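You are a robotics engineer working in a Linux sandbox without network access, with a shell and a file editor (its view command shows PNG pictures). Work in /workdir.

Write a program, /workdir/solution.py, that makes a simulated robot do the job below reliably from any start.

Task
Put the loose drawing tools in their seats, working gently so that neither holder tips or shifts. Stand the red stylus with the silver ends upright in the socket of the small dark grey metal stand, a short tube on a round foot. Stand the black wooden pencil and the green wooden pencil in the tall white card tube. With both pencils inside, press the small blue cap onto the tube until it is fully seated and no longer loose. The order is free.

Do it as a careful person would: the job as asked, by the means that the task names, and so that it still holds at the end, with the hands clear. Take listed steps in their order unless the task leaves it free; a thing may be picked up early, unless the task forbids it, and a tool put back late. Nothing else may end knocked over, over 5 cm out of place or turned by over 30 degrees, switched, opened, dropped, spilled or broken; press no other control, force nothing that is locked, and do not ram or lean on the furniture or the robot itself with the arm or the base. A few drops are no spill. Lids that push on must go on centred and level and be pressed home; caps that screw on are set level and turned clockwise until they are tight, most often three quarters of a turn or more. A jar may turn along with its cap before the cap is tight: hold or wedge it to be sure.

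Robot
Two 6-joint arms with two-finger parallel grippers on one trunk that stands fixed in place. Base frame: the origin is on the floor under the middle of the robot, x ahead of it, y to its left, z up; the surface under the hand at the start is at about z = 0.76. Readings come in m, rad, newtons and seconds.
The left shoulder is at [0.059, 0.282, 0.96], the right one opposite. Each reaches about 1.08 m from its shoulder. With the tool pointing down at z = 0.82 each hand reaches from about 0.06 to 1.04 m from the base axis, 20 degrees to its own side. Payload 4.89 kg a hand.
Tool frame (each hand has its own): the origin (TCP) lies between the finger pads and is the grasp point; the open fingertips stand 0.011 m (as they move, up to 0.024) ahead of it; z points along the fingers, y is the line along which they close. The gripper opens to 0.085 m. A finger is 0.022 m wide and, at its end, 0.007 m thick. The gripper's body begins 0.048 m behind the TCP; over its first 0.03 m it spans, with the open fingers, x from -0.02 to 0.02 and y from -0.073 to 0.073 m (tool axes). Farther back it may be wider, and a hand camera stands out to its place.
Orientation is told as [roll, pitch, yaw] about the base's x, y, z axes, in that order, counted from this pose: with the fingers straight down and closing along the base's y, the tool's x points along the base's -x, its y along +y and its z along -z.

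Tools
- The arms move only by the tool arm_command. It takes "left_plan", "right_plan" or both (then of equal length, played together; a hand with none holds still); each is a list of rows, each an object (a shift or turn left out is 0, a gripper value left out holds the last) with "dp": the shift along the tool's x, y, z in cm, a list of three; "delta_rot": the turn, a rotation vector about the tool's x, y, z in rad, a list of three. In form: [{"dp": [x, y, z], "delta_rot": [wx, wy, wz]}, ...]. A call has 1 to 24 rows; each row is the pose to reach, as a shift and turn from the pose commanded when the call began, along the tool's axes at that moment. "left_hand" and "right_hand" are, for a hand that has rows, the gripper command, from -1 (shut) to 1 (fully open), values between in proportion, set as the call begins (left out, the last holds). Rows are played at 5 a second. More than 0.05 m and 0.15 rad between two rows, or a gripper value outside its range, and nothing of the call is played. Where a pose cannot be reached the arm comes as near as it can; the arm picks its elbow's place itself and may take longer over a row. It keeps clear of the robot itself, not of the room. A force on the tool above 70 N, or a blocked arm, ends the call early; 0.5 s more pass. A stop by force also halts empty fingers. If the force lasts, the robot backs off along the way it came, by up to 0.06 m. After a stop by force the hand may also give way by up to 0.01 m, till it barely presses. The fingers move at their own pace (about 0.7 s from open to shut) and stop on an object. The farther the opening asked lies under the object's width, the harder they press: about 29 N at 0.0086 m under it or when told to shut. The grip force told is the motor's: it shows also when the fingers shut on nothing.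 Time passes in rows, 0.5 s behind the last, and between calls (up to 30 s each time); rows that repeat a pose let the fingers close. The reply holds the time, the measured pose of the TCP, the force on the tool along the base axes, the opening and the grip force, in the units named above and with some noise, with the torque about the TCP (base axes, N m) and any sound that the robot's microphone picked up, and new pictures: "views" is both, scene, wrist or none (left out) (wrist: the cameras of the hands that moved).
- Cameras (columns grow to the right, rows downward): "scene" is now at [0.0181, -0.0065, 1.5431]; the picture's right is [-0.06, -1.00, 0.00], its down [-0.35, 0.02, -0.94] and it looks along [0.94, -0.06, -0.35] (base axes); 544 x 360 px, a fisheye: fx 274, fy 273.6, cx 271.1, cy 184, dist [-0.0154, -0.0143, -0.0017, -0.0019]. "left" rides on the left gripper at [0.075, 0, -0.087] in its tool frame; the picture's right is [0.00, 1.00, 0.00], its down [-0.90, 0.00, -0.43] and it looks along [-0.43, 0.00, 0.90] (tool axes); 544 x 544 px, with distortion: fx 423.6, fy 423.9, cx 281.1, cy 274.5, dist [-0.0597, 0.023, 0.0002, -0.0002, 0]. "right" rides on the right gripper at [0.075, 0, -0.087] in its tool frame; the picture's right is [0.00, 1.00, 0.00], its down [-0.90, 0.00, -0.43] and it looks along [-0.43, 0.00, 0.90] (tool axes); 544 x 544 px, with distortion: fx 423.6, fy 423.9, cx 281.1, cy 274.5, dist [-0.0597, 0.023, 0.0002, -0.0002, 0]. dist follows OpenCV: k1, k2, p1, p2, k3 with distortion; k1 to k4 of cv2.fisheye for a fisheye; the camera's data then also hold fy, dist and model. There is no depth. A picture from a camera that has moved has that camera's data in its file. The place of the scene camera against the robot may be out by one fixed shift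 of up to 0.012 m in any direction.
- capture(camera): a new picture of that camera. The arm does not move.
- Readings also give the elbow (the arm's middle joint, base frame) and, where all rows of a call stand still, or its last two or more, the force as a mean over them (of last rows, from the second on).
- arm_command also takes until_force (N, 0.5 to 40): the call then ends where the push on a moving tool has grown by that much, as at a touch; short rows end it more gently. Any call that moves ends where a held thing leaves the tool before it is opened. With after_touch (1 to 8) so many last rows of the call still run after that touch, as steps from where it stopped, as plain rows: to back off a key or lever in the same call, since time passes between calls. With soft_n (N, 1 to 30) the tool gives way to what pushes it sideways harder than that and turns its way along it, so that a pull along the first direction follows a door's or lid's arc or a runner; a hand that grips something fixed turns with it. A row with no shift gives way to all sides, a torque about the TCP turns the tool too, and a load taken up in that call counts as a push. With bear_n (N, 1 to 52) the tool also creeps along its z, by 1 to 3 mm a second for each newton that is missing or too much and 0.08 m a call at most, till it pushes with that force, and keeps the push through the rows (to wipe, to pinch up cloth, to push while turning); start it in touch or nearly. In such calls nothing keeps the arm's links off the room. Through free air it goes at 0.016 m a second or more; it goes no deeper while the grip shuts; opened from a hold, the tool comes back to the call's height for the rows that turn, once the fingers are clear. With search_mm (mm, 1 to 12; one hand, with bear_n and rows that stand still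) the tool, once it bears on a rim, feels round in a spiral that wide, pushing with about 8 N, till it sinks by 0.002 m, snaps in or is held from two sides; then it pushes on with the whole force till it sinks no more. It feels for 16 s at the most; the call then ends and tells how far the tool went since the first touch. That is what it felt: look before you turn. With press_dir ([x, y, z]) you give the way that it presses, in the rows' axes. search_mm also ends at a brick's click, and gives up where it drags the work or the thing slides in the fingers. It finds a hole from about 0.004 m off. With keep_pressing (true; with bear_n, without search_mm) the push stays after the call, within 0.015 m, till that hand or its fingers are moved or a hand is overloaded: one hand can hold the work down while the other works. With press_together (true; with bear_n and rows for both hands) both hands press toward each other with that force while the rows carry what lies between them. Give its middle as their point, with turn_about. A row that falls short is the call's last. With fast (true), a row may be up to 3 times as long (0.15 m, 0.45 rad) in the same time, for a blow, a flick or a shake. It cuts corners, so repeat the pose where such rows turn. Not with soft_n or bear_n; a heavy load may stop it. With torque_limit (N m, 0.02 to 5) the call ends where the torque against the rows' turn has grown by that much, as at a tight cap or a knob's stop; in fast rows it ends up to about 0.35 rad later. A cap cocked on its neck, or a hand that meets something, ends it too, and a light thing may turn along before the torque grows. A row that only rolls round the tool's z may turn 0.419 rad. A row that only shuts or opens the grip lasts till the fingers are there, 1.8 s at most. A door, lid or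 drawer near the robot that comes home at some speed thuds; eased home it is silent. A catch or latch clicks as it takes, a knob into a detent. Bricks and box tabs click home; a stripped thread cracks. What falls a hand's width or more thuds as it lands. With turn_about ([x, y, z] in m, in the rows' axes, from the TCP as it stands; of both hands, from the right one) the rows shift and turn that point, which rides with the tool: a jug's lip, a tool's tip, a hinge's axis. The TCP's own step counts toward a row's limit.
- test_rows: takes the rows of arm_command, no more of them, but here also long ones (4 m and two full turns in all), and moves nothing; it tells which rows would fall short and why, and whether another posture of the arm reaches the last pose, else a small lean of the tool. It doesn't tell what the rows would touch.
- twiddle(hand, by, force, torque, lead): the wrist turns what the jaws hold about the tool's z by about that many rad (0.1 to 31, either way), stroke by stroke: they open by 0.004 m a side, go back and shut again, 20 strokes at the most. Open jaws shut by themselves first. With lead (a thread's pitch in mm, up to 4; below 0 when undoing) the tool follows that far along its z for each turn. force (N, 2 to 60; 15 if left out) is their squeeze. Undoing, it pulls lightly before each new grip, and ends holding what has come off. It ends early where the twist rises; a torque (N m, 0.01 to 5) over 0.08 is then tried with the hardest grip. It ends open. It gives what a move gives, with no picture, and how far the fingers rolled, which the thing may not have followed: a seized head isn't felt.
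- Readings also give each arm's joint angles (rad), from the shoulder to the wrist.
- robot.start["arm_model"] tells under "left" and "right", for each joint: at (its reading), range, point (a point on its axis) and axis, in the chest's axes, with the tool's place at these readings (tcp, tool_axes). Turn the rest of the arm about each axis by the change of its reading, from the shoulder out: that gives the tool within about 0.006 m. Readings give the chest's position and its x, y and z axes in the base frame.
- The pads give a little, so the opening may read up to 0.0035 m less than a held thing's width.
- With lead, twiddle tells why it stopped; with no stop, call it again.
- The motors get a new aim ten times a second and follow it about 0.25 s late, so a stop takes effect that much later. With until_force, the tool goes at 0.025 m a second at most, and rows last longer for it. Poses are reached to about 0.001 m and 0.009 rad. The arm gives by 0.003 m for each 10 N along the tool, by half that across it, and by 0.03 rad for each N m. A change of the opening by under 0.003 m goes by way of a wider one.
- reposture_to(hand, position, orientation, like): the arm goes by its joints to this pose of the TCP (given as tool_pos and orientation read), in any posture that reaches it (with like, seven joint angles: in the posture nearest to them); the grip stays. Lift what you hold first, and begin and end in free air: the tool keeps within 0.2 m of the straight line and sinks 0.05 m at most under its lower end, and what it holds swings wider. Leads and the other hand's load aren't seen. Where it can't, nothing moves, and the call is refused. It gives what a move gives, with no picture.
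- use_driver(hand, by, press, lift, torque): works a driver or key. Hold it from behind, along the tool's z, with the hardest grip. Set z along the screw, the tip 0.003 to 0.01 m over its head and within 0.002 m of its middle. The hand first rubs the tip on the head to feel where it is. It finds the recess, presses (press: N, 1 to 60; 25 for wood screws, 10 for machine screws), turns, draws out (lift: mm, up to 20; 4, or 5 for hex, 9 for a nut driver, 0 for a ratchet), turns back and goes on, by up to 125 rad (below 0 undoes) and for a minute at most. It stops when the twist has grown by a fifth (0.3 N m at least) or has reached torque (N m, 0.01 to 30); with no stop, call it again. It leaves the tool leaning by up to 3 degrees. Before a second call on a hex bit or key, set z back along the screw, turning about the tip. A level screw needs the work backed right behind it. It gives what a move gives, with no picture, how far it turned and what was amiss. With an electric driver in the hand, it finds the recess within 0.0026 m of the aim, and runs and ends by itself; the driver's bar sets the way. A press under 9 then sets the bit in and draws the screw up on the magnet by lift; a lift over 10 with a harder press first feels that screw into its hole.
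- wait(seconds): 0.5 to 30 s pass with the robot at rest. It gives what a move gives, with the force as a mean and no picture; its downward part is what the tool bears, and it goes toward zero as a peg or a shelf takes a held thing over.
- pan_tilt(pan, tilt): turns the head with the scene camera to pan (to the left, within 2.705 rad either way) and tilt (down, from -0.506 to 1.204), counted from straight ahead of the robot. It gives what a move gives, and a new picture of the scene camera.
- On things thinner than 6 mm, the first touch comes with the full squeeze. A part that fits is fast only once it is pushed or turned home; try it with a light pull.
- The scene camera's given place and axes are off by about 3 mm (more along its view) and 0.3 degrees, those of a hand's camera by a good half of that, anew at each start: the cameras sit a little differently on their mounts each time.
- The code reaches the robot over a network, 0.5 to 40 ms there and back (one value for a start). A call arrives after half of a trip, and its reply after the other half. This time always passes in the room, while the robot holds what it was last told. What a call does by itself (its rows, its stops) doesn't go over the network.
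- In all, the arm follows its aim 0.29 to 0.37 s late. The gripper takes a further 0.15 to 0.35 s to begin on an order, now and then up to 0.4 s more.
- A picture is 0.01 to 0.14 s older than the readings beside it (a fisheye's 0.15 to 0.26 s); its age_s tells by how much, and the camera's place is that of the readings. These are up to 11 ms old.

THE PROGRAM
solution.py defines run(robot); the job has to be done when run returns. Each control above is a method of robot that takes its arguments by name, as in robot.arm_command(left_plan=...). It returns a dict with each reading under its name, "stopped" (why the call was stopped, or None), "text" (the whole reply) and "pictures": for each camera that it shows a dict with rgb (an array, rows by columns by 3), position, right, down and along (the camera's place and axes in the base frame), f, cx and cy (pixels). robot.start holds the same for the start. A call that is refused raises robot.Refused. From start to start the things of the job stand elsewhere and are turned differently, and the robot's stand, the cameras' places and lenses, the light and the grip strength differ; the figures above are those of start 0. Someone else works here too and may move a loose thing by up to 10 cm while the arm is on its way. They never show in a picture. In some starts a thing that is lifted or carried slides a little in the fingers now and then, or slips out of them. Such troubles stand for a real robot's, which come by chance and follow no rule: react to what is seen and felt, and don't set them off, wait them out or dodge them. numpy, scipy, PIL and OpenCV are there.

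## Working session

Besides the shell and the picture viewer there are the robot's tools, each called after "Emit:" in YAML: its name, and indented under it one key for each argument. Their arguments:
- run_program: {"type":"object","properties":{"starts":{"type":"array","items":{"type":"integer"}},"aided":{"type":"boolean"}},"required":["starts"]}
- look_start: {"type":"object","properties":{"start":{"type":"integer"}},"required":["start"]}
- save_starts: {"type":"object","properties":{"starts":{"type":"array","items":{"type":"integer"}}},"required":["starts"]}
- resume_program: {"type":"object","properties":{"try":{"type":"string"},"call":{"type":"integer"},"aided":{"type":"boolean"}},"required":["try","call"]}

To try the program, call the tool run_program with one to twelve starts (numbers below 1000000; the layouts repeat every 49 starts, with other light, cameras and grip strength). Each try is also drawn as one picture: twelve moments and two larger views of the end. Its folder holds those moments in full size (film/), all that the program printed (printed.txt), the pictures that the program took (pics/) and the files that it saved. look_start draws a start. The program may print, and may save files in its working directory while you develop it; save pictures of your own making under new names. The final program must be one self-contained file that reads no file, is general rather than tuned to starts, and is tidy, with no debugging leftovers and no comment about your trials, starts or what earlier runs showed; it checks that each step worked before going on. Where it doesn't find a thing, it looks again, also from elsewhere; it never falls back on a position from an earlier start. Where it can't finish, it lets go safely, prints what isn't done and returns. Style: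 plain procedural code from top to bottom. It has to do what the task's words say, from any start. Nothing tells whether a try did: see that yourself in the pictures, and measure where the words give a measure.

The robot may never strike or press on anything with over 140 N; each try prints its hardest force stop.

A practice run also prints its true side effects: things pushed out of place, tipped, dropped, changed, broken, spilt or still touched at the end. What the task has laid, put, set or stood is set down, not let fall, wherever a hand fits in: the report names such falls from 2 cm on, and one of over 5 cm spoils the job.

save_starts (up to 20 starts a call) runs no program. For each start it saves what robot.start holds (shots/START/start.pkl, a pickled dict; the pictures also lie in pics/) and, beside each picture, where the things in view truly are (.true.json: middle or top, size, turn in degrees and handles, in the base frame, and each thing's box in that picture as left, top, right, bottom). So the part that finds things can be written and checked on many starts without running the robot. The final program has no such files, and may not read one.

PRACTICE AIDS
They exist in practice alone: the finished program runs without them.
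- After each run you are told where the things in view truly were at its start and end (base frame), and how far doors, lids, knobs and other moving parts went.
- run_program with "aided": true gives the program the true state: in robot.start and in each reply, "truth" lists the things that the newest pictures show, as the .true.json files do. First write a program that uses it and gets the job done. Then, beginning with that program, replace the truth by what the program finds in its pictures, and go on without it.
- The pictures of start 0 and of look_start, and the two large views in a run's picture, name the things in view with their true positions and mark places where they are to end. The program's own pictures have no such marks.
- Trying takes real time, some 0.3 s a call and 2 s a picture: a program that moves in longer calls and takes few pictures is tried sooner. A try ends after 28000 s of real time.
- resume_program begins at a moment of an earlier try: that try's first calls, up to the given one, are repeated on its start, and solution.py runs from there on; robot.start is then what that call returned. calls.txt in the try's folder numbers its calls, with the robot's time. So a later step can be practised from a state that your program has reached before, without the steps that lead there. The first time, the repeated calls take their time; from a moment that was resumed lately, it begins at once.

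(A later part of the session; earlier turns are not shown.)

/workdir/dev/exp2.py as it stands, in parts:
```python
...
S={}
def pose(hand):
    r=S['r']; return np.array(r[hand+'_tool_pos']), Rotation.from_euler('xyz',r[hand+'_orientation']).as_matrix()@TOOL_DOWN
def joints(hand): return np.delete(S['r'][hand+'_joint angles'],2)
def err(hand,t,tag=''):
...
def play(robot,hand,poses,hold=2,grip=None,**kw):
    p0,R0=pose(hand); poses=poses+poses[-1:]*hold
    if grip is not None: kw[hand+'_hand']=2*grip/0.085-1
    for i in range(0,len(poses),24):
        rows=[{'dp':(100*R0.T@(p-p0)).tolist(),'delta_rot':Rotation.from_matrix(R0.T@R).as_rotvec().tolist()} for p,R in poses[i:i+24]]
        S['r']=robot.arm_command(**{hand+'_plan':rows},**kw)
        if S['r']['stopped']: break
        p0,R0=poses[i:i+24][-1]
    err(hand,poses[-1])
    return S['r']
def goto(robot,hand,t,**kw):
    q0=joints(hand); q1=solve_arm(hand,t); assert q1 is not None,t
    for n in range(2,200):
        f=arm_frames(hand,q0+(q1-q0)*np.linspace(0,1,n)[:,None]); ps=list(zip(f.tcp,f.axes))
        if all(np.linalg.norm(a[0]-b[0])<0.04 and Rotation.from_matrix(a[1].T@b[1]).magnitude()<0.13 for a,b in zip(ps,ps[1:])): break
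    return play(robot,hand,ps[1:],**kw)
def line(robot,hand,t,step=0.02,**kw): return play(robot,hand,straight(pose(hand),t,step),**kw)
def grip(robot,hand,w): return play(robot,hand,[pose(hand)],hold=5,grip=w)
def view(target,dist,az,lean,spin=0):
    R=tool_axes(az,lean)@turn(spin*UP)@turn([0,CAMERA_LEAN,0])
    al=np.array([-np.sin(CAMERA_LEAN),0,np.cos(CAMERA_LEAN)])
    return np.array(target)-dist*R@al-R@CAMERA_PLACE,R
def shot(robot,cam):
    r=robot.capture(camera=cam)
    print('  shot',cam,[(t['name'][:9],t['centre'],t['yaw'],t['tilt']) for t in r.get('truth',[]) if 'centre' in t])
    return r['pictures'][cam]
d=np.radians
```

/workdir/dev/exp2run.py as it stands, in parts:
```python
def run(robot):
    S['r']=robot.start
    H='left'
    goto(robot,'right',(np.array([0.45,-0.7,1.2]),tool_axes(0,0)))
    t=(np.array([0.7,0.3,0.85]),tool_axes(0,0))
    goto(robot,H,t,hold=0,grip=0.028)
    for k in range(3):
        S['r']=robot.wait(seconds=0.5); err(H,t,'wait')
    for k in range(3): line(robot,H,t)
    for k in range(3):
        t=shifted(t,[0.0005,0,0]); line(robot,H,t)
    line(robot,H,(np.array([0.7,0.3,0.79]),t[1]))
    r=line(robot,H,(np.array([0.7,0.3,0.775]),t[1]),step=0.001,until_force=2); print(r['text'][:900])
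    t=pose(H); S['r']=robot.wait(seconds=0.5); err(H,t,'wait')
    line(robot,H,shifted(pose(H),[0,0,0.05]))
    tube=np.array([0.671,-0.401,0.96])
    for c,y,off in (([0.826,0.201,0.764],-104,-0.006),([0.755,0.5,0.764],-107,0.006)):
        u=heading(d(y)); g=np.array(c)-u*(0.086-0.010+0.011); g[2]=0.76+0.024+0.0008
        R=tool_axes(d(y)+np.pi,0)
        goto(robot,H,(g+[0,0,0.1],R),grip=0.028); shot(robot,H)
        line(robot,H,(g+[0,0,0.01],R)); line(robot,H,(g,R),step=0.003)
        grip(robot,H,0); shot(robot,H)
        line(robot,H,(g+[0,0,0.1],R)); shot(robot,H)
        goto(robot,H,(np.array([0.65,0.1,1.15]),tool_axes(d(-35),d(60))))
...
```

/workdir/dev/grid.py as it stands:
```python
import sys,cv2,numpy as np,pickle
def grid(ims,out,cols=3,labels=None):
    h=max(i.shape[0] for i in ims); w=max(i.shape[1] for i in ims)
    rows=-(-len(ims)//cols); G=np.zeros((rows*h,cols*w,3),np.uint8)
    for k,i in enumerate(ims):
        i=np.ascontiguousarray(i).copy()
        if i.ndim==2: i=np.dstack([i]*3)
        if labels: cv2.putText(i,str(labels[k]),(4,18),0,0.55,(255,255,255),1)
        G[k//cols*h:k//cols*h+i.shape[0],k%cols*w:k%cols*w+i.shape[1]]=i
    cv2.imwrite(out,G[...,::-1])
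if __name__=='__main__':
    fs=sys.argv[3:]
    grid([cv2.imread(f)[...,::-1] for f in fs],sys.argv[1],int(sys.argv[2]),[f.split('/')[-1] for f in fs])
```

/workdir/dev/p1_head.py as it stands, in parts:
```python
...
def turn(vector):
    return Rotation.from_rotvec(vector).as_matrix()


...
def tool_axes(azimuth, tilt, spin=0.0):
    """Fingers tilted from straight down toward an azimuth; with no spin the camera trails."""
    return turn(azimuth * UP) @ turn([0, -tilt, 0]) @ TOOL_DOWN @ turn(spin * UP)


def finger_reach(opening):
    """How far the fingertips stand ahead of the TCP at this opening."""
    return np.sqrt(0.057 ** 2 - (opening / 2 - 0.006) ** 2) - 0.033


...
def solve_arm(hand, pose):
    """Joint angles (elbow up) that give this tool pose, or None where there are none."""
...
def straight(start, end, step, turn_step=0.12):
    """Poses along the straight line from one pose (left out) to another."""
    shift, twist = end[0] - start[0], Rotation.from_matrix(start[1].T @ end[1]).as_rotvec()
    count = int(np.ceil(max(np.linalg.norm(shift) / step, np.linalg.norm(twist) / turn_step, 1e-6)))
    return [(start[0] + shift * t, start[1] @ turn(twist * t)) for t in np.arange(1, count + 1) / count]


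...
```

```bash
cd /workdir/dev; sed -i "s/t\['yaw'\],t\['tilt'\]) for t in r.get('truth',\[\]) if 'centre' in t\]/t.get('yaw'),t.get('tilt')) for t in r.get('truth',[]) if 'centre' in t and t['name'][:4] in ('styl','draw','card','blue')]/" exp2.py; cat > exp3run.py <<'E'
def run(robot):
    S['r']=robot.start
    H='left'
    C=[pose(H)]
    def step(dp=(0,0,0),dr=(0,0,0),n=1,tag=''):
        p0,R0=C[0]
        rows=[{'dp':(100*R0.T@np.array(dp,float)*k/n).tolist(),'delta_rot':(R0.T@np.array(dr,float)*k/n).tolist()} for k in range(1,n+1)]
        S['r']=r=robot.arm_command(left_plan=rows)
        C[0]=(p0+dp,turn(dr)@R0)
        p,R=pose(H)
        print(tag,np.round(1000*np.array(dp),1),np.round(1000*np.array(dr),1),'pos',np.round(1000*p,1),'ori',r[H+'_orientation'],'err',np.round(1000*(p-C[0][0]),1),np.round(1000*Rotation.from_matrix(R@C[0][1].T).as_rotvec(),1),r['time'])
    for k in range(4): step()
    for k in range(10): step((0.0002,0,0))
    for k in range(6): step((0,0.0003,0))
    for k in range(6): step((0,0,-0.0003))
    for k in range(8): step(dr=(0,0.002,0))
    step((0.18,0.09,-0.27),n=10)
    for k in range(3): step()
    step((-0.18,-0.09,0.27),n=10)
    step((0.1,0,0),n=4);step((0,0.1,0),n=4);step((0,0,-0.1),n=4); step((0,0,-0.1),n=4)
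    step(dr=(0,-0.6,0),n=6); step(dr=(0,0,0.6),n=6)
    for k in range(6): step((0,0.0003,0))
    step((0,0,0.1),n=4)
E
cat p1_head.py exp2.py exp3run.py > ../solution.py
```

```text
(no output)
```

Emit:
run_program:
  starts: [8]

```text
start 8: the program ran to its end; ended at 50 s after 52 calls; force stops 0; side effects: none; picture: runs/005_start8/film.png
truly, at the start (base frame, m): stylus middle [0.625, -0.032, 0.765], turned 160.0 degrees; stylus stand top [0.692, 0.112, 0.768], turned -179.0 degrees; drawing pencil middle [0.826, 0.201, 0.764], turned -104.0 degrees; pencil tube top [0.671, -0.401, 0.764], turned -90.0 degrees; drawing pencil middle [0.755, 0.5, 0.764], turned -107.0 degrees; card tube middle [0.671, -0.401, 0.86], turned -90.0 degrees; blue cap middle [0.62, -0.2, 0.765], turned -90.0 degrees; stylus stand middle [0.692, 0.112, 0.785], turned -179.0 degrees
truly, at the end (base frame, m): stylus middle [0.625, -0.032, 0.765], turned 160.0 degrees; stylus stand top [0.692, 0.112, 0.768], turned -179.0 degrees; drawing pencil middle [0.826, 0.201, 0.764], turned -104.0 degrees; pencil tube top [0.671, -0.401, 0.764], turned -90.0 degrees; drawing pencil middle [0.755, 0.5, 0.764], turned -107.0 degrees; card tube middle [0.671, -0.401, 0.86], turned -90.0 degrees; stylus stand middle [0.692, 0.112, 0.785], turned -179.0 degrees; blue cap middle [0.62, -0.2, 0.765], turned -90.0 degrees
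0] [0. 2. 0.] pos [ 521.1  212.3 1122.4] ori [0.0, 0.008, 0.0] err [ 0.1 -0.7 -0.1] [ 0. -2.  0.] 25.1
 [0 0 0] [0. 2. 0.] pos [ 521.2  213.4 1122.6] ori [0.0, 0.008, 0.0] err [0.2 0.4 0.1] [ 0. -4.  0.] 25.9
 [0 0 0] [0. 2. 0.] pos [ 521.1  213.1 1123.4] ori [0.0, 0.008, 0.0] err [0.1 0.1 0.9] [ 0. -6.  0.] 26.7
 [0 0 0] [0. 2. 0.] pos [ 521.3  213.1 1123.4] ori [-0.002, 0.017, 0.0] err [0.3 0.1 0.9] [-2.  1.  0.] 27.4
 [ 180.   90. -270.] [0 0 0] pos [701.7 304.  851.5] ori [-0.002, 0.019, 0.0] err [ 0.7  1.  -1. ] [-2.  3.  0.] 30.0
 [0 0 0] [0 0 0] pos [701.6 303.9 851.4] ori [0.0, 0.017, 0.0] err [ 0.6  0.9 -1.1] [0. 1. 0.] 30.8
 [0 0 0] [0 0 0] pos [701.6 303.9 851.4] ori [0.0, 0.017, 0.0] err [ 0.6  0.9 -1.1] [0. 1. 0.] 31.6
 [0 0 0] [0 0 0] pos [701.6 303.9 851.4] ori [0.0, 0.017, 0.0] err [ 0.6  0.9 -1.1] [0. 1. 0.] 32.4
 [-180.  -90.  270.] [0 0 0] pos [ 522.6  213.3 1121.8] ori [0.0, 0.016, 0.0] err [ 1.6  0.3 -0.7] [0. 0. 0.] 35.0
 [100.   0.   0.] [0 0 0] pos [ 623.2  213.8 1121.2] ori [0.0, 0.019, 0.0] err [ 2.2  0.8 -1.3] [0. 3. 0.] 36.4
 [  0. 100.   0.] [0 0 0] pos [ 621.1  312.9 1121.6] ori [-0.004, 0.016, 0.0] err [ 0.1 -0.1 -0.9] [-4.   0.   0.1] 37.8
 [   0.    0. -100.] [0 0 0] pos [ 620.8  312.3 1024.3] ori [-0.002, 0.017, 0.0] err [-0.2 -0.7  1.8] [-2.  1.  0.] 39.1
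 [   0.    0. -100.] [0 0 0] pos [622.3 312.9 921.8] ori [0.0, 0.017, 0.0] err [ 1.3 -0.1 -0.7] [0. 1. 0.] 40.5
 [0 0 0] [   0. -600.    0.] pos [620.9 312.4 922.9] ori [-0.002, -0.583, 0.002] err [-0.1 -0.6  0.4] [-1.7  1.   0.9] 42.3
 [0 0 0] [  0.   0. 600.] pos [621.2 312.8 922.8] ori [-0.004, -0.584, 0.601] err [ 0.2 -0.2  0.3] [-2.8 -1.9 -1.2] 44.1
 [0.  0.3 0. ] [0 0 0] pos [621.3 312.7 922.8] ori [-0.003, -0.583, 0.599] err [ 0.3 -0.6  0.3] [-2.6 -0.6 -2.7] 44.9
 [0.  0.3 0. ] [0 0 0] pos [621.3 313.7 921.8] ori [-0.004, -0.585, 0.599] err [ 0.3  0.1 -0.7] [-2.2 -2.7 -3.2] 45.7
 [0.  0.3 0. ] [0 0 0] pos [621.2 313.7 921.7] ori [-0.003, -0.583, 0.599] err [ 0.2 -0.2 -0.8] [-2.6 -0.6 -2.7] 46.5
 [0.  0.3 0. ] [0 0 0] pos [621.2 313.7 921.7] ori [-0.003, -0.583, 0.599] err [ 0.2 -0.5 -0.8] [-2.6 -0.6 -2.7] 47.3
 [0.  0.3 0. ] [0 0 0] pos [621.2 313.7 921.7] ori [-0.003, -0.583, 0.599] err [ 0.2 -0.8 -0.8] [-2.6 -0.6 -2.7] 48.0
 [0.  0.3 0. ] [0 0 0] pos [622.3 313.5 921.5] ori [-0.003, -0.583, 0.599] err [ 1.3 -1.3 -1. ] [-2.6 -0.6 -2.7] 48.8
 [  0.   0. 100.] [0 0 0] pos [ 620.9  312.9 1022.7] ori [-0.003, -0.583, 0.599] err [-0.1 -1.9  0.2] [-2.6 -0.6 -2.7] 50.2
```

```bash
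cd /workdir; cat runs/005_start8/printed.txt
```

```text
 [0 0 0] [0 0 0] pos [ 519.   211.3 1124.3] ori [0.0, 0.0, 0.0] err [0.  0.1 0. ] [0. 0. 0.] 1.5
 [0 0 0] [0 0 0] pos [ 519.   211.3 1124.3] ori [0.0, 0.0, 0.0] err [0.  0.1 0. ] [0. 0. 0.] 2.2
 [0 0 0] [0 0 0] pos [ 519.   211.3 1124.3] ori [0.0, 0.0, 0.0] err [0.  0.1 0. ] [0. 0. 0.] 3.0
 [0 0 0] [0 0 0] pos [ 519.   211.3 1124.3] ori [0.0, 0.0, 0.0] err [0.  0.1 0. ] [0. 0. 0.] 3.8
 [0.2 0.  0. ] [0 0 0] pos [ 519.   211.3 1124.3] ori [0.0, 0.0, 0.0] err [-0.2  0.1  0. ] [0. 0. 0.] 4.6
 [0.2 0.  0. ] [0 0 0] pos [ 520.1  211.2 1124.4] ori [0.0, 0.0, 0.0] err [0.7 0.  0.1] [0. 0. 0.] 5.4
 [0.2 0.  0. ] [0 0 0] pos [ 520.2  211.2 1124.4] ori [0.0, 0.0, 0.0] err [0.6 0.  0.1] [0. 0. 0.] 6.2
 [0.2 0.  0. ] [0 0 0] pos [ 520.2  211.2 1124.4] ori [0.0, 0.0, 0.0] err [0.4 0.  0.1] [0. 0. 0.] 7.0
 [0.2 0.  0. ] [0 0 0] pos [ 521.3  211.3 1124.1] ori [0.0, 0.0, 0.0] err [ 1.3  0.1 -0.2] [0. 0. 0.] 7.8
 [0.2 0.  0. ] [0 0 0] pos [ 520.3  211.1 1123.2] ori [0.0, 0.0, 0.0] err [ 0.1 -0.1 -1.1] [0. 0. 0.] 8.5
 [0.2 0.  0. ] [0 0 0] pos [ 521.2  211.  1124.5] ori [0.0, 0.0, 0.0] err [ 0.8 -0.2  0.2] [0. 0. 0.] 9.3
 [0.2 0.  0. ] [0 0 0] pos [ 521.2  211.  1124.5] ori [0.0, 0.0, 0.0] err [ 0.6 -0.2  0.2] [0. 0. 0.] 10.1
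 [0.2 0.  0. ] [0 0 0] pos [ 521.2  211.  1124.6] ori [0.0, 0.0, 0.0] err [ 0.4 -0.2  0.3] [0. 0. 0.] 10.9
 [0.2 0.  0. ] [0 0 0] pos [ 521.2  211.  1124.6] ori [0.0, 0.0, 0.0] err [ 0.2 -0.2  0.3] [0. 0. 0.] 11.7
 [0.  0.3 0. ] [0 0 0] pos [ 522.3  211.2 1124.3] ori [0.0, 0.0, 0.0] err [ 1.3 -0.3  0. ] [0. 0. 0.] 12.5
 [0.  0.3 0. ] [0 0 0] pos [ 522.4  212.  1124.3] ori [0.0, 0.0, 0.0] err [1.4 0.2 0. ] [0. 0. 0.] 13.2
 [0.  0.3 0. ] [0 0 0] pos [ 522.4  212.4 1124.4] ori [0.0, 0.0, 0.0] err [1.4 0.3 0.1] [0. 0. 0.] 14.0
 [0.  0.3 0. ] [0 0 0] pos [ 522.4  212.3 1124.3] ori [0.0, 0.0, 0.0] err [ 1.4 -0.1  0. ] [0. 0. 0.] 14.8
 [0.  0.3 0. ] [0 0 0] pos [ 521.2  213.1 1124.3] ori [0.0, 0.0, 0.0] err [0.2 0.4 0. ] [0. 0. 0.] 15.6
 [0.  0.3 0. ] [0 0 0] pos [ 522.2  213.3 1124.4] ori [0.0, 0.0, 0.0] err [1.2 0.3 0.1] [0. 0. 0.] 16.4
 [ 0.   0.  -0.3] [0 0 0] pos [ 522.1  213.4 1123.4] ori [0.0, 0.0, 0.0] err [ 1.1  0.4 -0.6] [0. 0. 0.] 17.2
 [ 0.   0.  -0.3] [0 0 0] pos [ 522.1  213.4 1123.4] ori [0.0, 0.0, 0.0] err [ 1.1  0.4 -0.3] [0. 0. 0.] 18.0
 [ 0.   0.  -0.3] [0 0 0] pos [ 522.1  213.4 1123.4] ori [0.0, 0.0, 0.0] err [ 1.1  0.4 -0. ] [0. 0. 0.] 18.8
 [ 0.   0.  -0.3] [0 0 0] pos [ 521.3  213.4 1123.4] ori [0.0, 0.0, 0.0] err [0.3 0.4 0.3] [0. 0. 0.] 19.6
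 [ 0.   0.  -0.3] [0 0 0] pos [ 521.2  212.2 1122.1] ori [0.0, 0.0, 0.0] err [ 0.2 -0.8 -0.7] [0. 0. 0.] 20.3
 [ 0.   0.  -0.3] [0 0 0] pos [ 521.1  213.1 1121.3] ori [0.0, 0.0, 0.0] err [ 0.1  0.1 -1.2] [0. 0. 0.] 21.1
 [0 0 0] [0. 2. 0.] pos [ 521.1  213.4 1122.5] ori [0.0, 0.0, 0.0] err [ 0.1  0.4 -0. ] [ 0. -2.  0.] 21.9
 [0 0 0] [0. 2. 0.] pos [ 521.1  213.4 1122.5] ori [0.0, 0.0, 0.0] err [ 0.1  0.4 -0. ] [ 0. -4.  0.] 22.7
 [0 0 0] [0. 2. 0.] pos [ 521.   213.4 1122.4] ori [0.0, 0.008, 0.0] err [ 0.   0.4 -0.1] [0. 2. 0.] 23.5
 [0 0 0] [0. 2. 0.] pos [ 521.1  212.2 1122.4] ori [0.0, 0.008, 0.0] err [ 0.1 -0.8 -0.1] [0. 0. 0.] 24.3
 [0 0 0] [0. 2. 0.] pos [ 521.1  212.3 1122.4] ori [0.0, 0.008, 0.0] err [ 0.1 -0.7 -0.1] [ 0. -2.  0.] 25.1
 [0 0 0] [0. 2. 0.] pos [ 521.2  213.4 1122.6] ori [0.0, 0.008, 0.0] err [0.2 0.4 0.1] [ 0. -4.  0.] 25.9
 [0 0 0] [0. 2. 0.] pos [ 521.1  213.1 1123.4] ori [0.0, 0.008, 0.0] err [0.1 0.1 0.9] [ 0. -6.  0.] 26.7
 [0 0 0] [0. 2. 0.] pos [ 521.3  213.1 1123.4] ori [-0.002, 0.017, 0.0] err [0.3 0.1 0.9] [-2.  1.  0.] 27.4
 [ 180.   90. -270.] [0 0 0] pos [701.7 304.  851.5] ori [-0.002, 0.019, 0.0] err [ 0.7  1.  -1. ] [-2.  3.  0.] 30.0
 [0 0 0] [0 0 0] pos [701.6 303.9 851.4] ori [0.0, 0.017, 0.0] err [ 0.6  0.9 -1.1] [0. 1. 0.] 30.8
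 [0 0 0] [0 0 0] pos [701.6 303.9 851.4] ori [0.0, 0.017, 0.0] err [ 0.6  0.9 -1.1] [0. 1. 0.] 31.6
 [0 0 0] [0 0 0] pos [701.6 303.9 851.4] ori [0.0, 0.017, 0.0] err [ 0.6  0.9 -1.1] [0. 1. 0.] 32.4
 [-180.  -90.  270.] [0 0 0] pos [ 522.6  213.3 1121.8] ori [0.0, 0.016, 0.0] err [ 1.6  0.3 -0.7] [0. 0. 0.] 35.0
 [100.   0.   0.] [0 0 0] pos [ 623.2  213.8 1121.2] ori [0.0, 0.019, 0.0] err [ 2.2  0.8 -1.3] [0. 3. 0.] 36.4
 [  0. 100.   0.] [0 0 0] pos [ 621.1  312.9 1121.6] ori [-0.004, 0.016, 0.0] err [ 0.1 -0.1 -0.9] [-4.   0.   0.1] 37.8
 [   0.    0. -100.] [0 0 0] pos [ 620.8  312.3 1024.3] ori [-0.002, 0.017, 0.0] err [-0.2 -0.7  1.8] [-2.  1.  0.] 39.1
 [   0.    0. -100.] [0 0 0] pos [622.3 312.9 921.8] ori [0.0, 0.017, 0.0] err [ 1.3 -0.1 -0.7] [0. 1. 0.] 40.5
 [0 0 0] [   0. -600.    0.] pos [620.9 312.4 922.9] ori [-0.002, -0.583, 0.002] err [-0.1 -0.6  0.4] [-1.7  1.   0.9] 42.3
 [0 0 0] [  0.   0. 600.] pos [621.2 312.8 922.8] ori [-0.004, -0.584, 0.601] err [ 0.2 -0.2  0.3] [-2.8 -1.9 -1.2] 44.1
 [0.  0.3 0. ] [0 0 0] pos [621.3 312.7 922.8] ori [-0.003, -0.583, 0.599] err [ 0.3 -0.6  0.3] [-2.6 -0.6 -2.7] 44.9
 [0.  0.3 0. ] [0 0 0] pos [621.3 313.7 921.8] ori [-0.004, -0.585, 0.599] err [ 0.3  0.1 -0.7] [-2.2 -2.7 -3.2] 45.7
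 [0.  0.3 0. ] [0 0 0] pos [621.2 313.7 921.7] ori [-0.003, -0.583, 0.599] err [ 0.2 -0.2 -0.8] [-2.6 -0.6 -2.7] 46.5
 [0.  0.3 0. ] [0 0 0] pos [621.2 313.7 921.7] ori [-0.003, -0.583, 0.599] err [ 0.2 -0.5 -0.8] [-2.6 -0.6 -2.7] 47.3
 [0.  0.3 0. ] [0 0 0] pos [621.2 313.7 921.7] ori [-0.003, -0.583, 0.599] err [ 0.2 -0.8 -0.8] [-2.6 -0.6 -2.7] 48.0
 [0.  0.3 0. ] [0 0 0] pos [622.3 313.5 921.5] ori [-0.003, -0.583, 0.599] err [ 1.3 -1.3 -1. ] [-2.6 -0.6 -2.7] 48.8
 [  0.   0. 100.] [0 0 0] pos [ 620.9  312.9 1022.7] ori [-0.003, -0.583, 0.599] err [-0.1 -1.9  0.2] [-2.6 -0.6 -2.7] 50.2
```

```bash
cd /workdir/dev; python3 - <<'E'
s=open('exp2.py').read()
s=s.replace("""    p0,R0=pose(hand); poses=poses""","""    p0,R0=cmd(hand); first=(p0,R0); poses=poses""")
s=s.replace("""        if S['r']['stopped']: break
        p0,R0=poses[i:i+24][-1]
""","""        if S['r']['stopped']:
            P=[first]+poses; F=[x for a,b in zip(P,P[1:]) for x in straight(a,b,0.0002,0.002)]; m=pose(hand)[0]
            S[hand]=min(F,key=lambda x:np.linalg.norm(x[0]-m)); break
        p0,R0=S[hand]=poses[i:i+24][-1]
""")
s=s.replace("def joints(","def cmd(hand): return S.setdefault(hand,pose(hand))\ndef joints(")
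s=s.replace("straight(pose(hand),t,step)","straight(cmd(hand),t,step)").replace("[pose(hand)],hold=5","[cmd(hand)],hold=5")
open('exp2.py','w').write(s)
s=open('exp2run.py').read()
a=s.index("    for k in range(3):\n        S['r']=robot.wait"); b=s.index("    tube=np.array")
s=s[:a]+"    line(robot,H,t)\n"+s[b:]
s=s.replace("    H='left'\n","    H='left'; cmd('left'); cmd('right')\n")
open('exp2run.py','w').write(s)
E
cat p1_head.py exp2.py exp2run.py > ../solution.py
cat > ../last.sh <<'E'
#!/bin/bash
ls -d /workdir/runs/* | tail -${1:-1}
E
chmod +x ../last.sh
```

```text
(no output)
```

Emit:
run_program:
  starts: [8]
  aided: true

```text
start 8: the program ran to its end; ended at 110 s after 52 calls; force stops 0; side effects: none; picture: runs/006_start8/film.png
truly, at the start (base frame, m): stylus middle [0.625, -0.032, 0.765], turned 160.0 degrees; stylus stand top [0.692, 0.112, 0.768], turned -179.0 degrees; drawing pencil middle [0.826, 0.201, 0.764], turned -104.0 degrees; pencil tube top [0.671, -0.401, 0.764], turned -90.0 degrees; drawing pencil middle [0.755, 0.5, 0.764], turned -107.0 degrees; card tube middle [0.671, -0.401, 0.86], turned -90.0 degrees; blue cap middle [0.62, -0.2, 0.765], turned -90.0 degrees; stylus stand middle [0.692, 0.112, 0.785], turned -179.0 degrees
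truly, at the end (base frame, m): stylus middle [0.625, -0.032, 0.765], turned 160.0 degrees; stylus stand top [0.692, 0.112, 0.768], turned -179.0 degrees; pencil tube top [0.671, -0.401, 0.764], turned -90.0 degrees; drawing pencil middle [0.676, -0.398, 0.85], turned 47.0 degrees; card tube middle [0.671, -0.401, 0.86], turned -90.0 degrees; stylus stand middle [0.692, 0.112, 0.785], turned -179.0 degrees
truly, parts that move: left ctrl key slides from 0 (shut) to 1 (open) mm: -0 at the start, -0 to -0 on the way, -0 at the end; fn key slides from 0 (shut) to 1 (open) mm: -0 at the start, -0 to -0 on the way, -0 at the end; left shift key slides from 0 (shut) to 1 (open) mm: -0 at the start, -0 to -0 on the way, -0 at the end; left alt key slides from 0 (shut) to 1 (open) mm: -0 at the start, -0 to -0 on the way, -0 at the end; caps lock key slides from 0 (shut) to 1 (open) mm: -0 at the start, -0 to -0 on the way, -0 at the end; letter z key slides from 0 (shut) to 1 (open) mm: -0 at the start, -0 to -0 on the way, -0 at the end; trackpad slides from 0 (shut) to 1 (open) mm: -0 at the start, -0 to -0 on the way, -0 at the end; letter a key slides from 0 (shut) to 1 (open) mm: -0 at the start, -0 to -0 on the way, -0 at the end
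74, -0.403, 0.85], -161.0, 88), ('drawing p', [0.681, -0.395, 1.065], -49.0, 90), ('card tube', [0.671, -0.401, 0.86], -90.0, 0), ('blue cap', [0.62, -0.2, 0.765], -90.0, 0)]
 left err [ 0.2 -0.  96.9] [ 0.1 -0.2  1.9] t 83.2 F [0.9, 0.3, -0.3] w 0.0064 32.9 z 1.0849 stopped in row 10 (left hand): the force on the tool changed by as much as was asked; the commanded pose now lies on the row's line, as far along as the tool got []
 left err [ 0.6 -0.1  1.8] [-1.7 -0.4  3.9] t 92.4 F [-0.1, 0.9, -0.8] w 0.0064 33.5 z 0.9748  []
  shot right [('stylus', [0.625, -0.032, 0.765], 160.0, 3), ('drawing p', [0.674, -0.406, 0.85], 177.0, 87), ('drawing p', [0.677, -0.398, 0.888], -54.0, 90), ('card tube', [0.671, -0.401, 0.86], -90.0, 0), ('blue cap', [0.62, -0.2, 0.765], -90.0, 0)]
 left err [ 0.5 -0.1  1.9] [-1.7 -0.4  1.9] t 94.6 F [-0.3, 0.0, -0.1] w 0.0247 0.1 z 0.9749  []
 0.0, 0.789, 3.667, 1.349, 0.0]
left_elbow: [0.3587, 0.1403, 1.0725]
right_tool_pos: [0.542, -0.4904, 1.1294]
right_orientation: [0.0, -0.695, 0.613]
right_force: [-0.1, 1.1, -0.4]
right_mean force: [-0.13, 0.1, -0.01]
right_torque: [0.01, 0.02, 0.01]
right_grip_width: 0.0851
right_grip_force: 0.0
right_joint angles: [-0.773, -0.284, 0.0, 2.03, 1.899, 0.89, -1.33]
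right_elbow: [-0.0216, -0.33, 1.3674]
left joints allow a turn about the tool's z of: [2.967, -2.967]
chest position: [-0.0002, 0.0, 0.96]
chest axes: [[1.0, 0.0, 0.0], [0.0, 1.0, 0.0], [0.0, 0.0, 1.0]]
head pan, tilt: [0.021, 0.682]
  shot right [('stylus', [0.625, -0.032, 0.765], 160.0, 3), ('drawing p', [0.674, -0.407, 0.85], 177.0, 87), ('drawing p', [0.676, -0.398, 0.85], 47.0, 90), ('card tube', [0.671, -0.401, 0.86], -90.0, 0), ('blue cap', [0.62, -0.2, 0.765], -90.0, 0)]
 left err [0.2 1.  1.4] [-1.8 -0.3  1.9] t 96.2 F [-0.2, 0.1, 0.4] w 0.0247 0.0 z 1.0244  []
 left err [ 0.9  1.4 -0.5] [-1.4 -3.7  0.6] t 100.4 F [0.1, 0.0, -0.1] w 0.0247 0.0 z 1.1495  []
 right err [0.3 2.  0.3] [ 1.8 -5.6 -0.9] t 103.8 F [0.6, -0.4, -0.6] w 0.0851 0.1 z 1.0195  []
  shot right [('stylus', [0.625, -0.032, 0.765], 160.0, 3), ('drawing p', [0.674, -0.407, 0.85], 177.0, 87), ('drawing p', [0.676, -0.398, 0.85], 47.0, 90), ('card tube', [0.671, -0.401, 0.86], -90.0, 0), ('blue cap', [0.62, -0.2, 0.765], -90.0, 0), ('stylus st', [0.692, 0.112, 0.785], -179.0, 0)]
 right err [1.7 0.9 0. ] [ 2. -3.  2.] t 107.4 F [0.6, -0.5, 0.2] w 0.0851 0.0 z 1.2  []
 left err [-0.4  0.   1.6] [-3. -4.  2.] t 110.4 F [-0.9, -1.1, 0.8] w 0.0247 0.1 z 1.1016  []
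```

```bash
cd /workdir; cut -c1-330 $(./last.sh)/printed.txt | grep -v "^left_\|^right_\|^chest\|^head"; ls $(./last.sh)/pics/*.png
```

```text
 right err [-1.1 -2.2 -3.6] [0. 0. 0.] t 3.5 F [0.2, -0.7, -0.6] w 0.0851 0.1 z 1.1964  []
 left err [-1.   6.8 -2. ] [-2.  0. -0.] t 5.8 F [0.4, -0.2, -0.7] w 0.0279 0.0 z 0.848  []
 left err [-0.9  6.9 -2.3] [ 0. -2.  0.] t 7.0 F [-0.5, -0.1, -0.4] w 0.0279 0.1 z 0.8477  []
 left err [ 0.1 -0.8  0.8] [-2.4  2.7  0.5] t 10.2 F [0.6, -0.7, 0.9] w 0.0279 0.0 z 0.8856  []
  shot left [('stylus', [0.625, -0.032, 0.765], 160.0, 3), ('drawing p', [0.826, 0.201, 0.764], -104.0, 0), ('drawing p', [0.755, 0.5, 0.764], -107.0, 0), ('card tube', [0.671, -0.401, 0.86], -90.0, 0), ('stylus st', [0.692, 0.112, 0.785], -179.0, 0)]
 left err [-2.3 -2.1  1.4] [-2.4  2.7 -1.5] t 12.2 F [0.0, 0.4, -0.3] w 0.0279 0.1 z 0.7962  []
 left err [-0.4  0.1  0. ] [-2.4  2.7 -1.5] t 14.0 F [0.5, -0.7, 0.4] w 0.0279 0.1 z 0.7848  []
 left err [-0.4  0.1  0. ] [-2.4  2.7 -1.5] t 16.4 F [0.1, 0.1, -0.7] w 0.0067 32.4 z 0.7848  []
  shot left [('stylus', [0.625, -0.032, 0.765], 160.0, 3), ('drawing p', [0.826, 0.201, 0.764], -104.0, 1), ('drawing p', [0.755, 0.5, 0.764], -107.0, 0), ('card tube', [0.671, -0.401, 0.86], -90.0, 0), ('stylus st', [0.692, 0.112, 0.785], -179.0, 0)]
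 left err [-0.6 -0.1  0.5] [-2.4  2.7 -1.5] t 18.4 F [1.1, 1.2, 0.4] w 0.0067 32.6 z 0.8853  []
  shot left [('stylus', [0.625, -0.032, 0.765], 160.0, 3), ('drawing p', [0.825, 0.201, 0.865], -104.0, 1), ('drawing p', [0.755, 0.5, 0.764], -107.0, 0), ('card tube', [0.671, -0.401, 0.86], -90.0, 0), ('stylus st', [0.692, 0.112, 0.785], -179.0, 0)]
 left err [-0.2  0.8 -1.1] [-0.8  3.2  2.5] t 23.0 F [-1.0, -0.2, 0.2] w 0.0067 32.6 z 1.1489  []
 left err [-0.   0.7  2.8] [4.6 1.3 1.9] t 27.0 F [0.0, -0.2, -0.8] w 0.0067 32.9 z 1.1558  []
  shot left [('stylus', [0.625, -0.032, 0.765], 160.0, 3), ('drawing p', [0.666, -0.404, 1.068], 163.0, 90), ('drawing p', [0.755, 0.5, 0.764], -107.0, 0), ('card tube', [0.671, -0.401, 0.86], -90.0, 0), ('blue cap', [0.62, -0.2, 0.765], -90.0, 0)]
 right err [ 1.  -0.5 -0.1] [2.6 1.7 0.7] t 29.6 F [-0.1, -0.2, 0.8] w 0.0851 0.1 z 1.1274  []
  shot right [('stylus', [0.625, -0.032, 0.765], 160.0, 3), ('drawing p', [0.666, -0.403, 1.068], 151.0, 90), ('drawing p', [0.755, 0.5, 0.764], -107.0, 0), ('card tube', [0.671, -0.401, 0.86], -90.0, 0), ('blue cap', [0.62, -0.2, 0.765], -90.0, 0)]
 left err [-1.1 -1.   1.4] [4.6 1.5 1.9] t 37.3 F [0.3, -0.3, -0.2] w 0.0067 32.9 z 0.9894  []
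 left err [-0.1 -0.6  1. ] [4.6 1.4 1.9] t 39.5 F [-0.1, -0.1, 0.0] w 0.0067 32.2 z 0.974  []
  shot right [('stylus', [0.625, -0.032, 0.765], 160.0, 3), ('drawing p', [0.666, -0.405, 0.887], 121.0, 90), ('drawing p', [0.755, 0.5, 0.764], -107.0, 0), ('card tube', [0.671, -0.401, 0.86], -90.0, 0), ('blue cap', [0.62, -0.2, 0.765], -90.0, 0)]
 left err [-0.1 -0.6  0.9] [-4.6  1.4  1.9] t 41.9 F [0.4, 0.0, 0.0] w 0.0248 0.1 z 0.9739  []
1, 3.672, 1.367, 0.003]
left joints allow a turn about the tool's z of: [2.967, -2.967]
  shot right [('stylus', [0.625, -0.032, 0.765], 160.0, 3), ('drawing p', [0.674, -0.403, 0.85], -161.0, 88), ('drawing p', [0.755, 0.5, 0.764], -107.0, 0), ('card tube', [0.671, -0.401, 0.86], -90.0, 0), ('blue cap', [0.62, -0.2, 0.765], -90.0, 0)]
 left err [ 0.2 -0.8  1.4] [-2.7  0.9  1.9] t 43.5 F [0.2, -0.4, 0.2] w 0.0248 0.0 z 1.0244  []
 left err [1.8 1.1 1. ] [-0.2 -4.5 -0.8] t 47.7 F [-0.9, -0.8, -0.3] w 0.0248 0.1 z 1.151  []
 right err [-1.7 -0.1 -2.2] [ 1.8  0.4 -2.9] t 51.1 F [0.0, 0.4, 0.3] w 0.0851 0.1 z 1.017  []
  shot right [('stylus', [0.625, -0.032, 0.765], 160.0, 3), ('drawing p', [0.674, -0.403, 0.85], -161.0, 88), ('drawing p', [0.755, 0.5, 0.764], -107.0, 0), ('card tube', [0.671, -0.401, 0.86], -90.0, 0), ('blue cap', [0.62, -0.2, 0.765], -90.0, 0), ('stylus st', [0.692, 0.112, 0.785], -179.0, 0)]
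 right err [-1.6  0.8 -1.9] [ 5.  2. -4.] t 54.7 F [-0.3, -0.1, 1.2] w 0.0851 0.0 z 1.1981  []
 left err [ 1.9 -1.8  2.7] [-2.  0. -0.] t 57.7 F [0.0, 0.5, -0.5] w 0.0248 0.1 z 1.1027  []
 left err [0.8 1.4 2.4] [-3.1 -3.2  0.9] t 60.7 F [0.4, 0.3, -0.1] w 0.0281 0.0 z 0.8872  []
  shot left [('stylus', [0.625, -0.032, 0.765], 160.0, 3), ('drawing p', [0.674, -0.403, 0.85], -161.0, 88), ('drawing p', [0.755, 0.5, 0.764], -107.0, 0), ('card tube', [0.671, -0.401, 0.86], -90.0, 0)]
 left err [-1.2  0.7  0.9] [-3.1 -3.2  0.9] t 62.7 F [-0.8, -0.1, -0.6] w 0.0281 0.1 z 0.7957  []
 left err [-0.   0.  -0.1] [-3.1 -3.2  0.9] t 64.5 F [0.2, 0.0, 0.2] w 0.0281 0.1 z 0.7847  []
 left err [-0.  -0.1 -0.1] [-3.1 -3.2  0.9] t 66.7 F [-0.2, 0.2, 0.5] w 0.0064 32.9 z 0.7847  []
  shot left [('stylus', [0.625, -0.032, 0.765], 160.0, 3), ('drawing p', [0.674, -0.403, 0.85], -161.0, 88), ('drawing p', [0.755, 0.5, 0.764], -107.0, 0), ('card tube', [0.671, -0.401, 0.86], -90.0, 0)]
 left err [-0.9  1.5 -0.5] [-3.1 -3.2  0.9] t 68.7 F [0.2, 0.4, -0.2] w 0.0064 33.4 z 0.8843  []
  shot left [('stylus', [0.625, -0.032, 0.765], 160.0, 3), ('drawing p', [0.674, -0.403, 0.85], -161.0, 88), ('drawing p', [0.754, 0.501, 0.863], -107.0, 0), ('card tube', [0.671, -0.401, 0.86], -90.0, 0)]
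 left err [ 2.1  1.3 -0.2] [-1.4 -3.7  1.6] t 73.1 F [0.6, 0.7, -0.3] w 0.0064 32.6 z 1.1498  []
 left err [ 4.5  3.3 -1.1] [-1.7 -0.5  1.9] t 76.9 F [-0.6, -1.6, 0.7] w 0.0064 32.2 z 1.1519  []
  shot left [('stylus', [0.625, -0.032, 0.765], 160.0, 3), ('drawing p', [0.674, -0.403, 0.85], -161.0, 88), ('drawing p', [0.681, -0.394, 1.065], -48.0, 90), ('card tube', [0.671, -0.401, 0.86], -90.0, 0), ('blue cap', [0.62, -0.2, 0.765], -90.0, 0)]
 right err [1.  1.5 1.8] [ 1.1 -4.3  0.9] t 79.5 F [-0.5, -0.1, 0.2] w 0.0851 0.1 z 1.1293  []
  shot right [('stylus', [0.625, -0.032, 0.765], 160.0, 3), ('drawing p', [0.674, -0.403, 0.85], -161.0, 88), ('drawing p', [0.681, -0.395, 1.065], -49.0, 90), ('card tube', [0.671, -0.401, 0.86], -90.0, 0), ('blue cap', [0.62, -0.2, 0.765], -90.0, 0)]
 left err [ 0.2 -0.  96.9] [ 0.1 -0.2  1.9] t 83.2 F [0.9, 0.3, -0.3] w 0.0064 32.9 z 1.0849 stopped in row 10 (left hand): the force on the tool changed by as much as was asked; the commanded pose now lies on the row's line, as far along as the tool got []
 left err [ 0.6 -0.1  1.8] [-1.7 -0.4  3.9] t 92.4 F [-0.1, 0.9, -0.8] w 0.0064 33.5 z 0.9748  []
  shot right [('stylus', [0.625, -0.032, 0.765], 160.0, 3), ('drawing p', [0.674, -0.406, 0.85], 177.0, 87), ('drawing p', [0.677, -0.398, 0.888], -54.0, 90), ('card tube', [0.671, -0.401, 0.86], -90.0, 0), ('blue cap', [0.62, -0.2, 0.765], -90.0, 0)]
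 left err [ 0.5 -0.1  1.9] [-1.7 -0.4  1.9] t 94.6 F [-0.3, 0.0, -0.1] w 0.0247 0.1 z 0.9749  []
 0.0, 0.789, 3.667, 1.349, 0.0]
left joints allow a turn about the tool's z of: [2.967, -2.967]
  shot right [('stylus', [0.625, -0.032, 0.765], 160.0, 3), ('drawing p', [0.674, -0.407, 0.85], 177.0, 87), ('drawing p', [0.676, -0.398, 0.85], 47.0, 90), ('card tube', [0.671, -0.401, 0.86], -90.0, 0), ('blue cap', [0.62, -0.2, 0.765], -90.0, 0)]
 left err [0.2 1.  1.4] [-1.8 -0.3  1.9] t 96.2 F [-0.2, 0.1, 0.4] w 0.0247 0.0 z 1.0244  []
 left err [ 0.9  1.4 -0.5] [-1.4 -3.7  0.6] t 100.4 F [0.1, 0.0, -0.1] w 0.0247 0.0 z 1.1495  []
 right err [0.3 2.  0.3] [ 1.8 -5.6 -0.9] t 103.8 F [0.6, -0.4, -0.6] w 0.0851 0.1 z 1.0195  []
  shot right [('stylus', [0.625, -0.032, 0.765], 160.0, 3), ('drawing p', [0.674, -0.407, 0.85], 177.0, 87), ('drawing p', [0.676, -0.398, 0.85], 47.0, 90), ('card tube', [0.671, -0.401, 0.86], -90.0, 0), ('blue cap', [0.62, -0.2, 0.765], -90.0, 0), ('stylus st', [0.692, 0.112, 0.785], -179.0, 0)]
 right err [1.7 0.9 0. ] [ 2. -3.  2.] t 107.4 F [0.6, -0.5, 0.2] w 0.0851 0.0 z 1.2  []
 left err [-0.4  0.   1.6] [-3. -4.  2.] t 110.4 F [-0.9, -1.1, 0.8] w 0.0247 0.1 z 1.1016  []
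/workdir/runs/006_start8/pics/000_left.png
/workdir/runs/006_start8/pics/000_right.png
/workdir/runs/006_start8/pics/000_scene.png
/workdir/runs/006_start8/pics/006_left.png
/workdir/runs/006_start8/pics/011_left.png
/workdir/runs/006_start8/pics/014_left.png
/workdir/runs/006_start8/pics/018_left.png
/workdir/runs/006_start8/pics/020_right.png
/workdir/runs/006_start8/pics/024_right.png
/workdir/runs/006_start8/pics/026_right.png
/workdir/runs/006_start8/pics/032_right.png
/workdir/runs/006_start8/pics/037_left.png
/workdir/runs/006_start8/pics/042_left.png
/workdir/runs/006_start8/pics/044_left.png
/workdir/runs/006_start8/pics/048_left.png
/workdir/runs/006_start8/pics/051_right.png
/workdir/runs/006_start8/pics/056_right.png
/workdir/runs/006_start8/pics/059_right.png
/workdir/runs/006_start8/pics/064_right.png
```

```bash
cd /workdir; P=runs/006_start8/pics; python3 dev/grid.py viz/a.png 4 $P/006_left.png $P/011_left.png $P/018_left.png $P/020_right.png $P/024_right.png $P/032_right.png $P/048_left.png $P/064_right.png
```

```text
(no output)
```

View /workdir/viz/a.png

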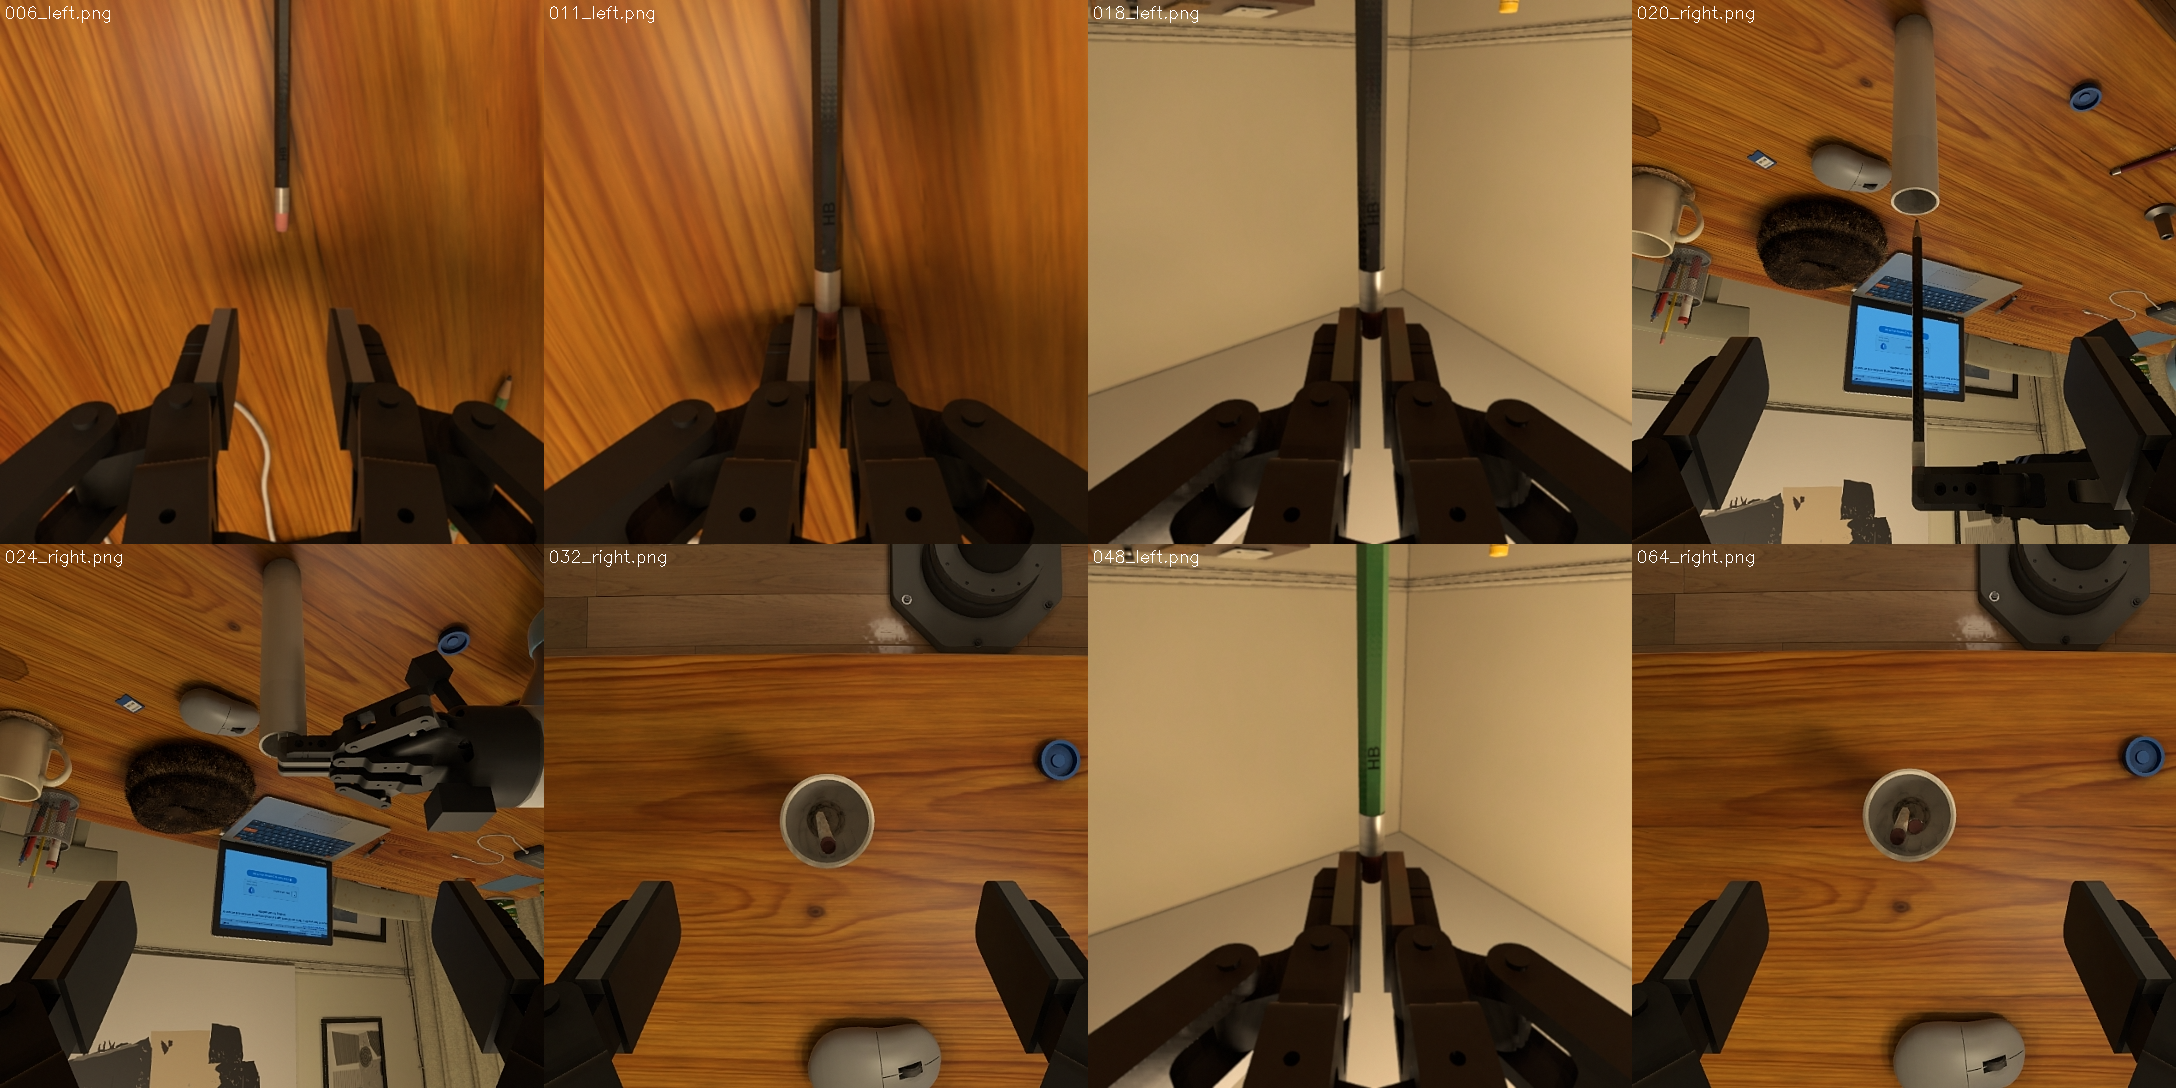

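```bash
cd /workdir; tail -2 runs/006_start8/calls.txt; cd dev; cat > exp4run.py <<'E'
def ease(robot,hand,t,**kw):
    P=straight(cmd(hand),t,0.02); a=([cmd(hand)]+P)[-2]
    tail=[(t[0]+(a[0]-t[0])*k,t[1]) for k in (0.5,0.2,0.08,0.02,0)]
    return play(robot,hand,P[:-1]+tail,hold=0,**kw)
def run(robot):
    S['r']=robot.start
    H='right'
    S['left']=(np.array([0.65,0.3,1.1]),tool_axes(0,0)); S['right']=(np.array([0.45,-0.7,1.2]),tool_axes(0,0))
    tube=np.array([0.671,-0.401,0.96]); cap=np.array([0.62,-0.2,0.77])
    R=tool_axes(0,0)
    goto(robot,H,(cap+[0,0,0.35],R),grip=0.046)
    g=cap+[0,0,finger_reach(0.034)-0.0035]
    ease(robot,H,(g+[0,0,0.03],R)); ease(robot,H,(g,R)); shot(robot,H)
    grip(robot,H,0); shot(robot,H)
    ease(robot,H,(g+[0,0,0.25],R)); shot(robot,H)
    p=tube+g-cap+[0,0,0.01]
    ease(robot,H,(p+[0,0,0.015],R)); shot(robot,H)
    goto(robot,'left',view(tube+[0,0,0.01],0.17,d(-85),d(82))); shot(robot,'left')
    ease(robot,H,(p+[0,0,0.003],R)); shot(robot,'left')
    for k in range(12):
        r=play(robot,H,[(p+[0,0,0.002-0.001*k],R)],hold=3); print('    ',r.get('right_mean force'),r['right_torque'])
        if k in (5,8): shot(robot,'left')
        if r['right_mean force'][2]>4: break
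    print(r['text']); shot(robot,'left'); shot(robot,H)
    grip(robot,H,0.046); shot(robot,'left')
    ease(robot,H,(p+[0,0,0.03],R)); shot(robot,'left'); shot(robot,H)
E
cat p1_head.py exp2.py exp4run.py > ../solution.py; python3 -c "
exec(open('p1_head.py').read()); exec(open('exp2.py').read())
print(solve_arm('left',view([0.671,-0.401,0.97],0.17,d(-85),d(82))))"
```

```text
51 107.4 s arm_command
52 110.4 s arm_command
[ 0.60049275  1.0038657   0.86706878  2.63703785  0.869851   -0.59052845]
```

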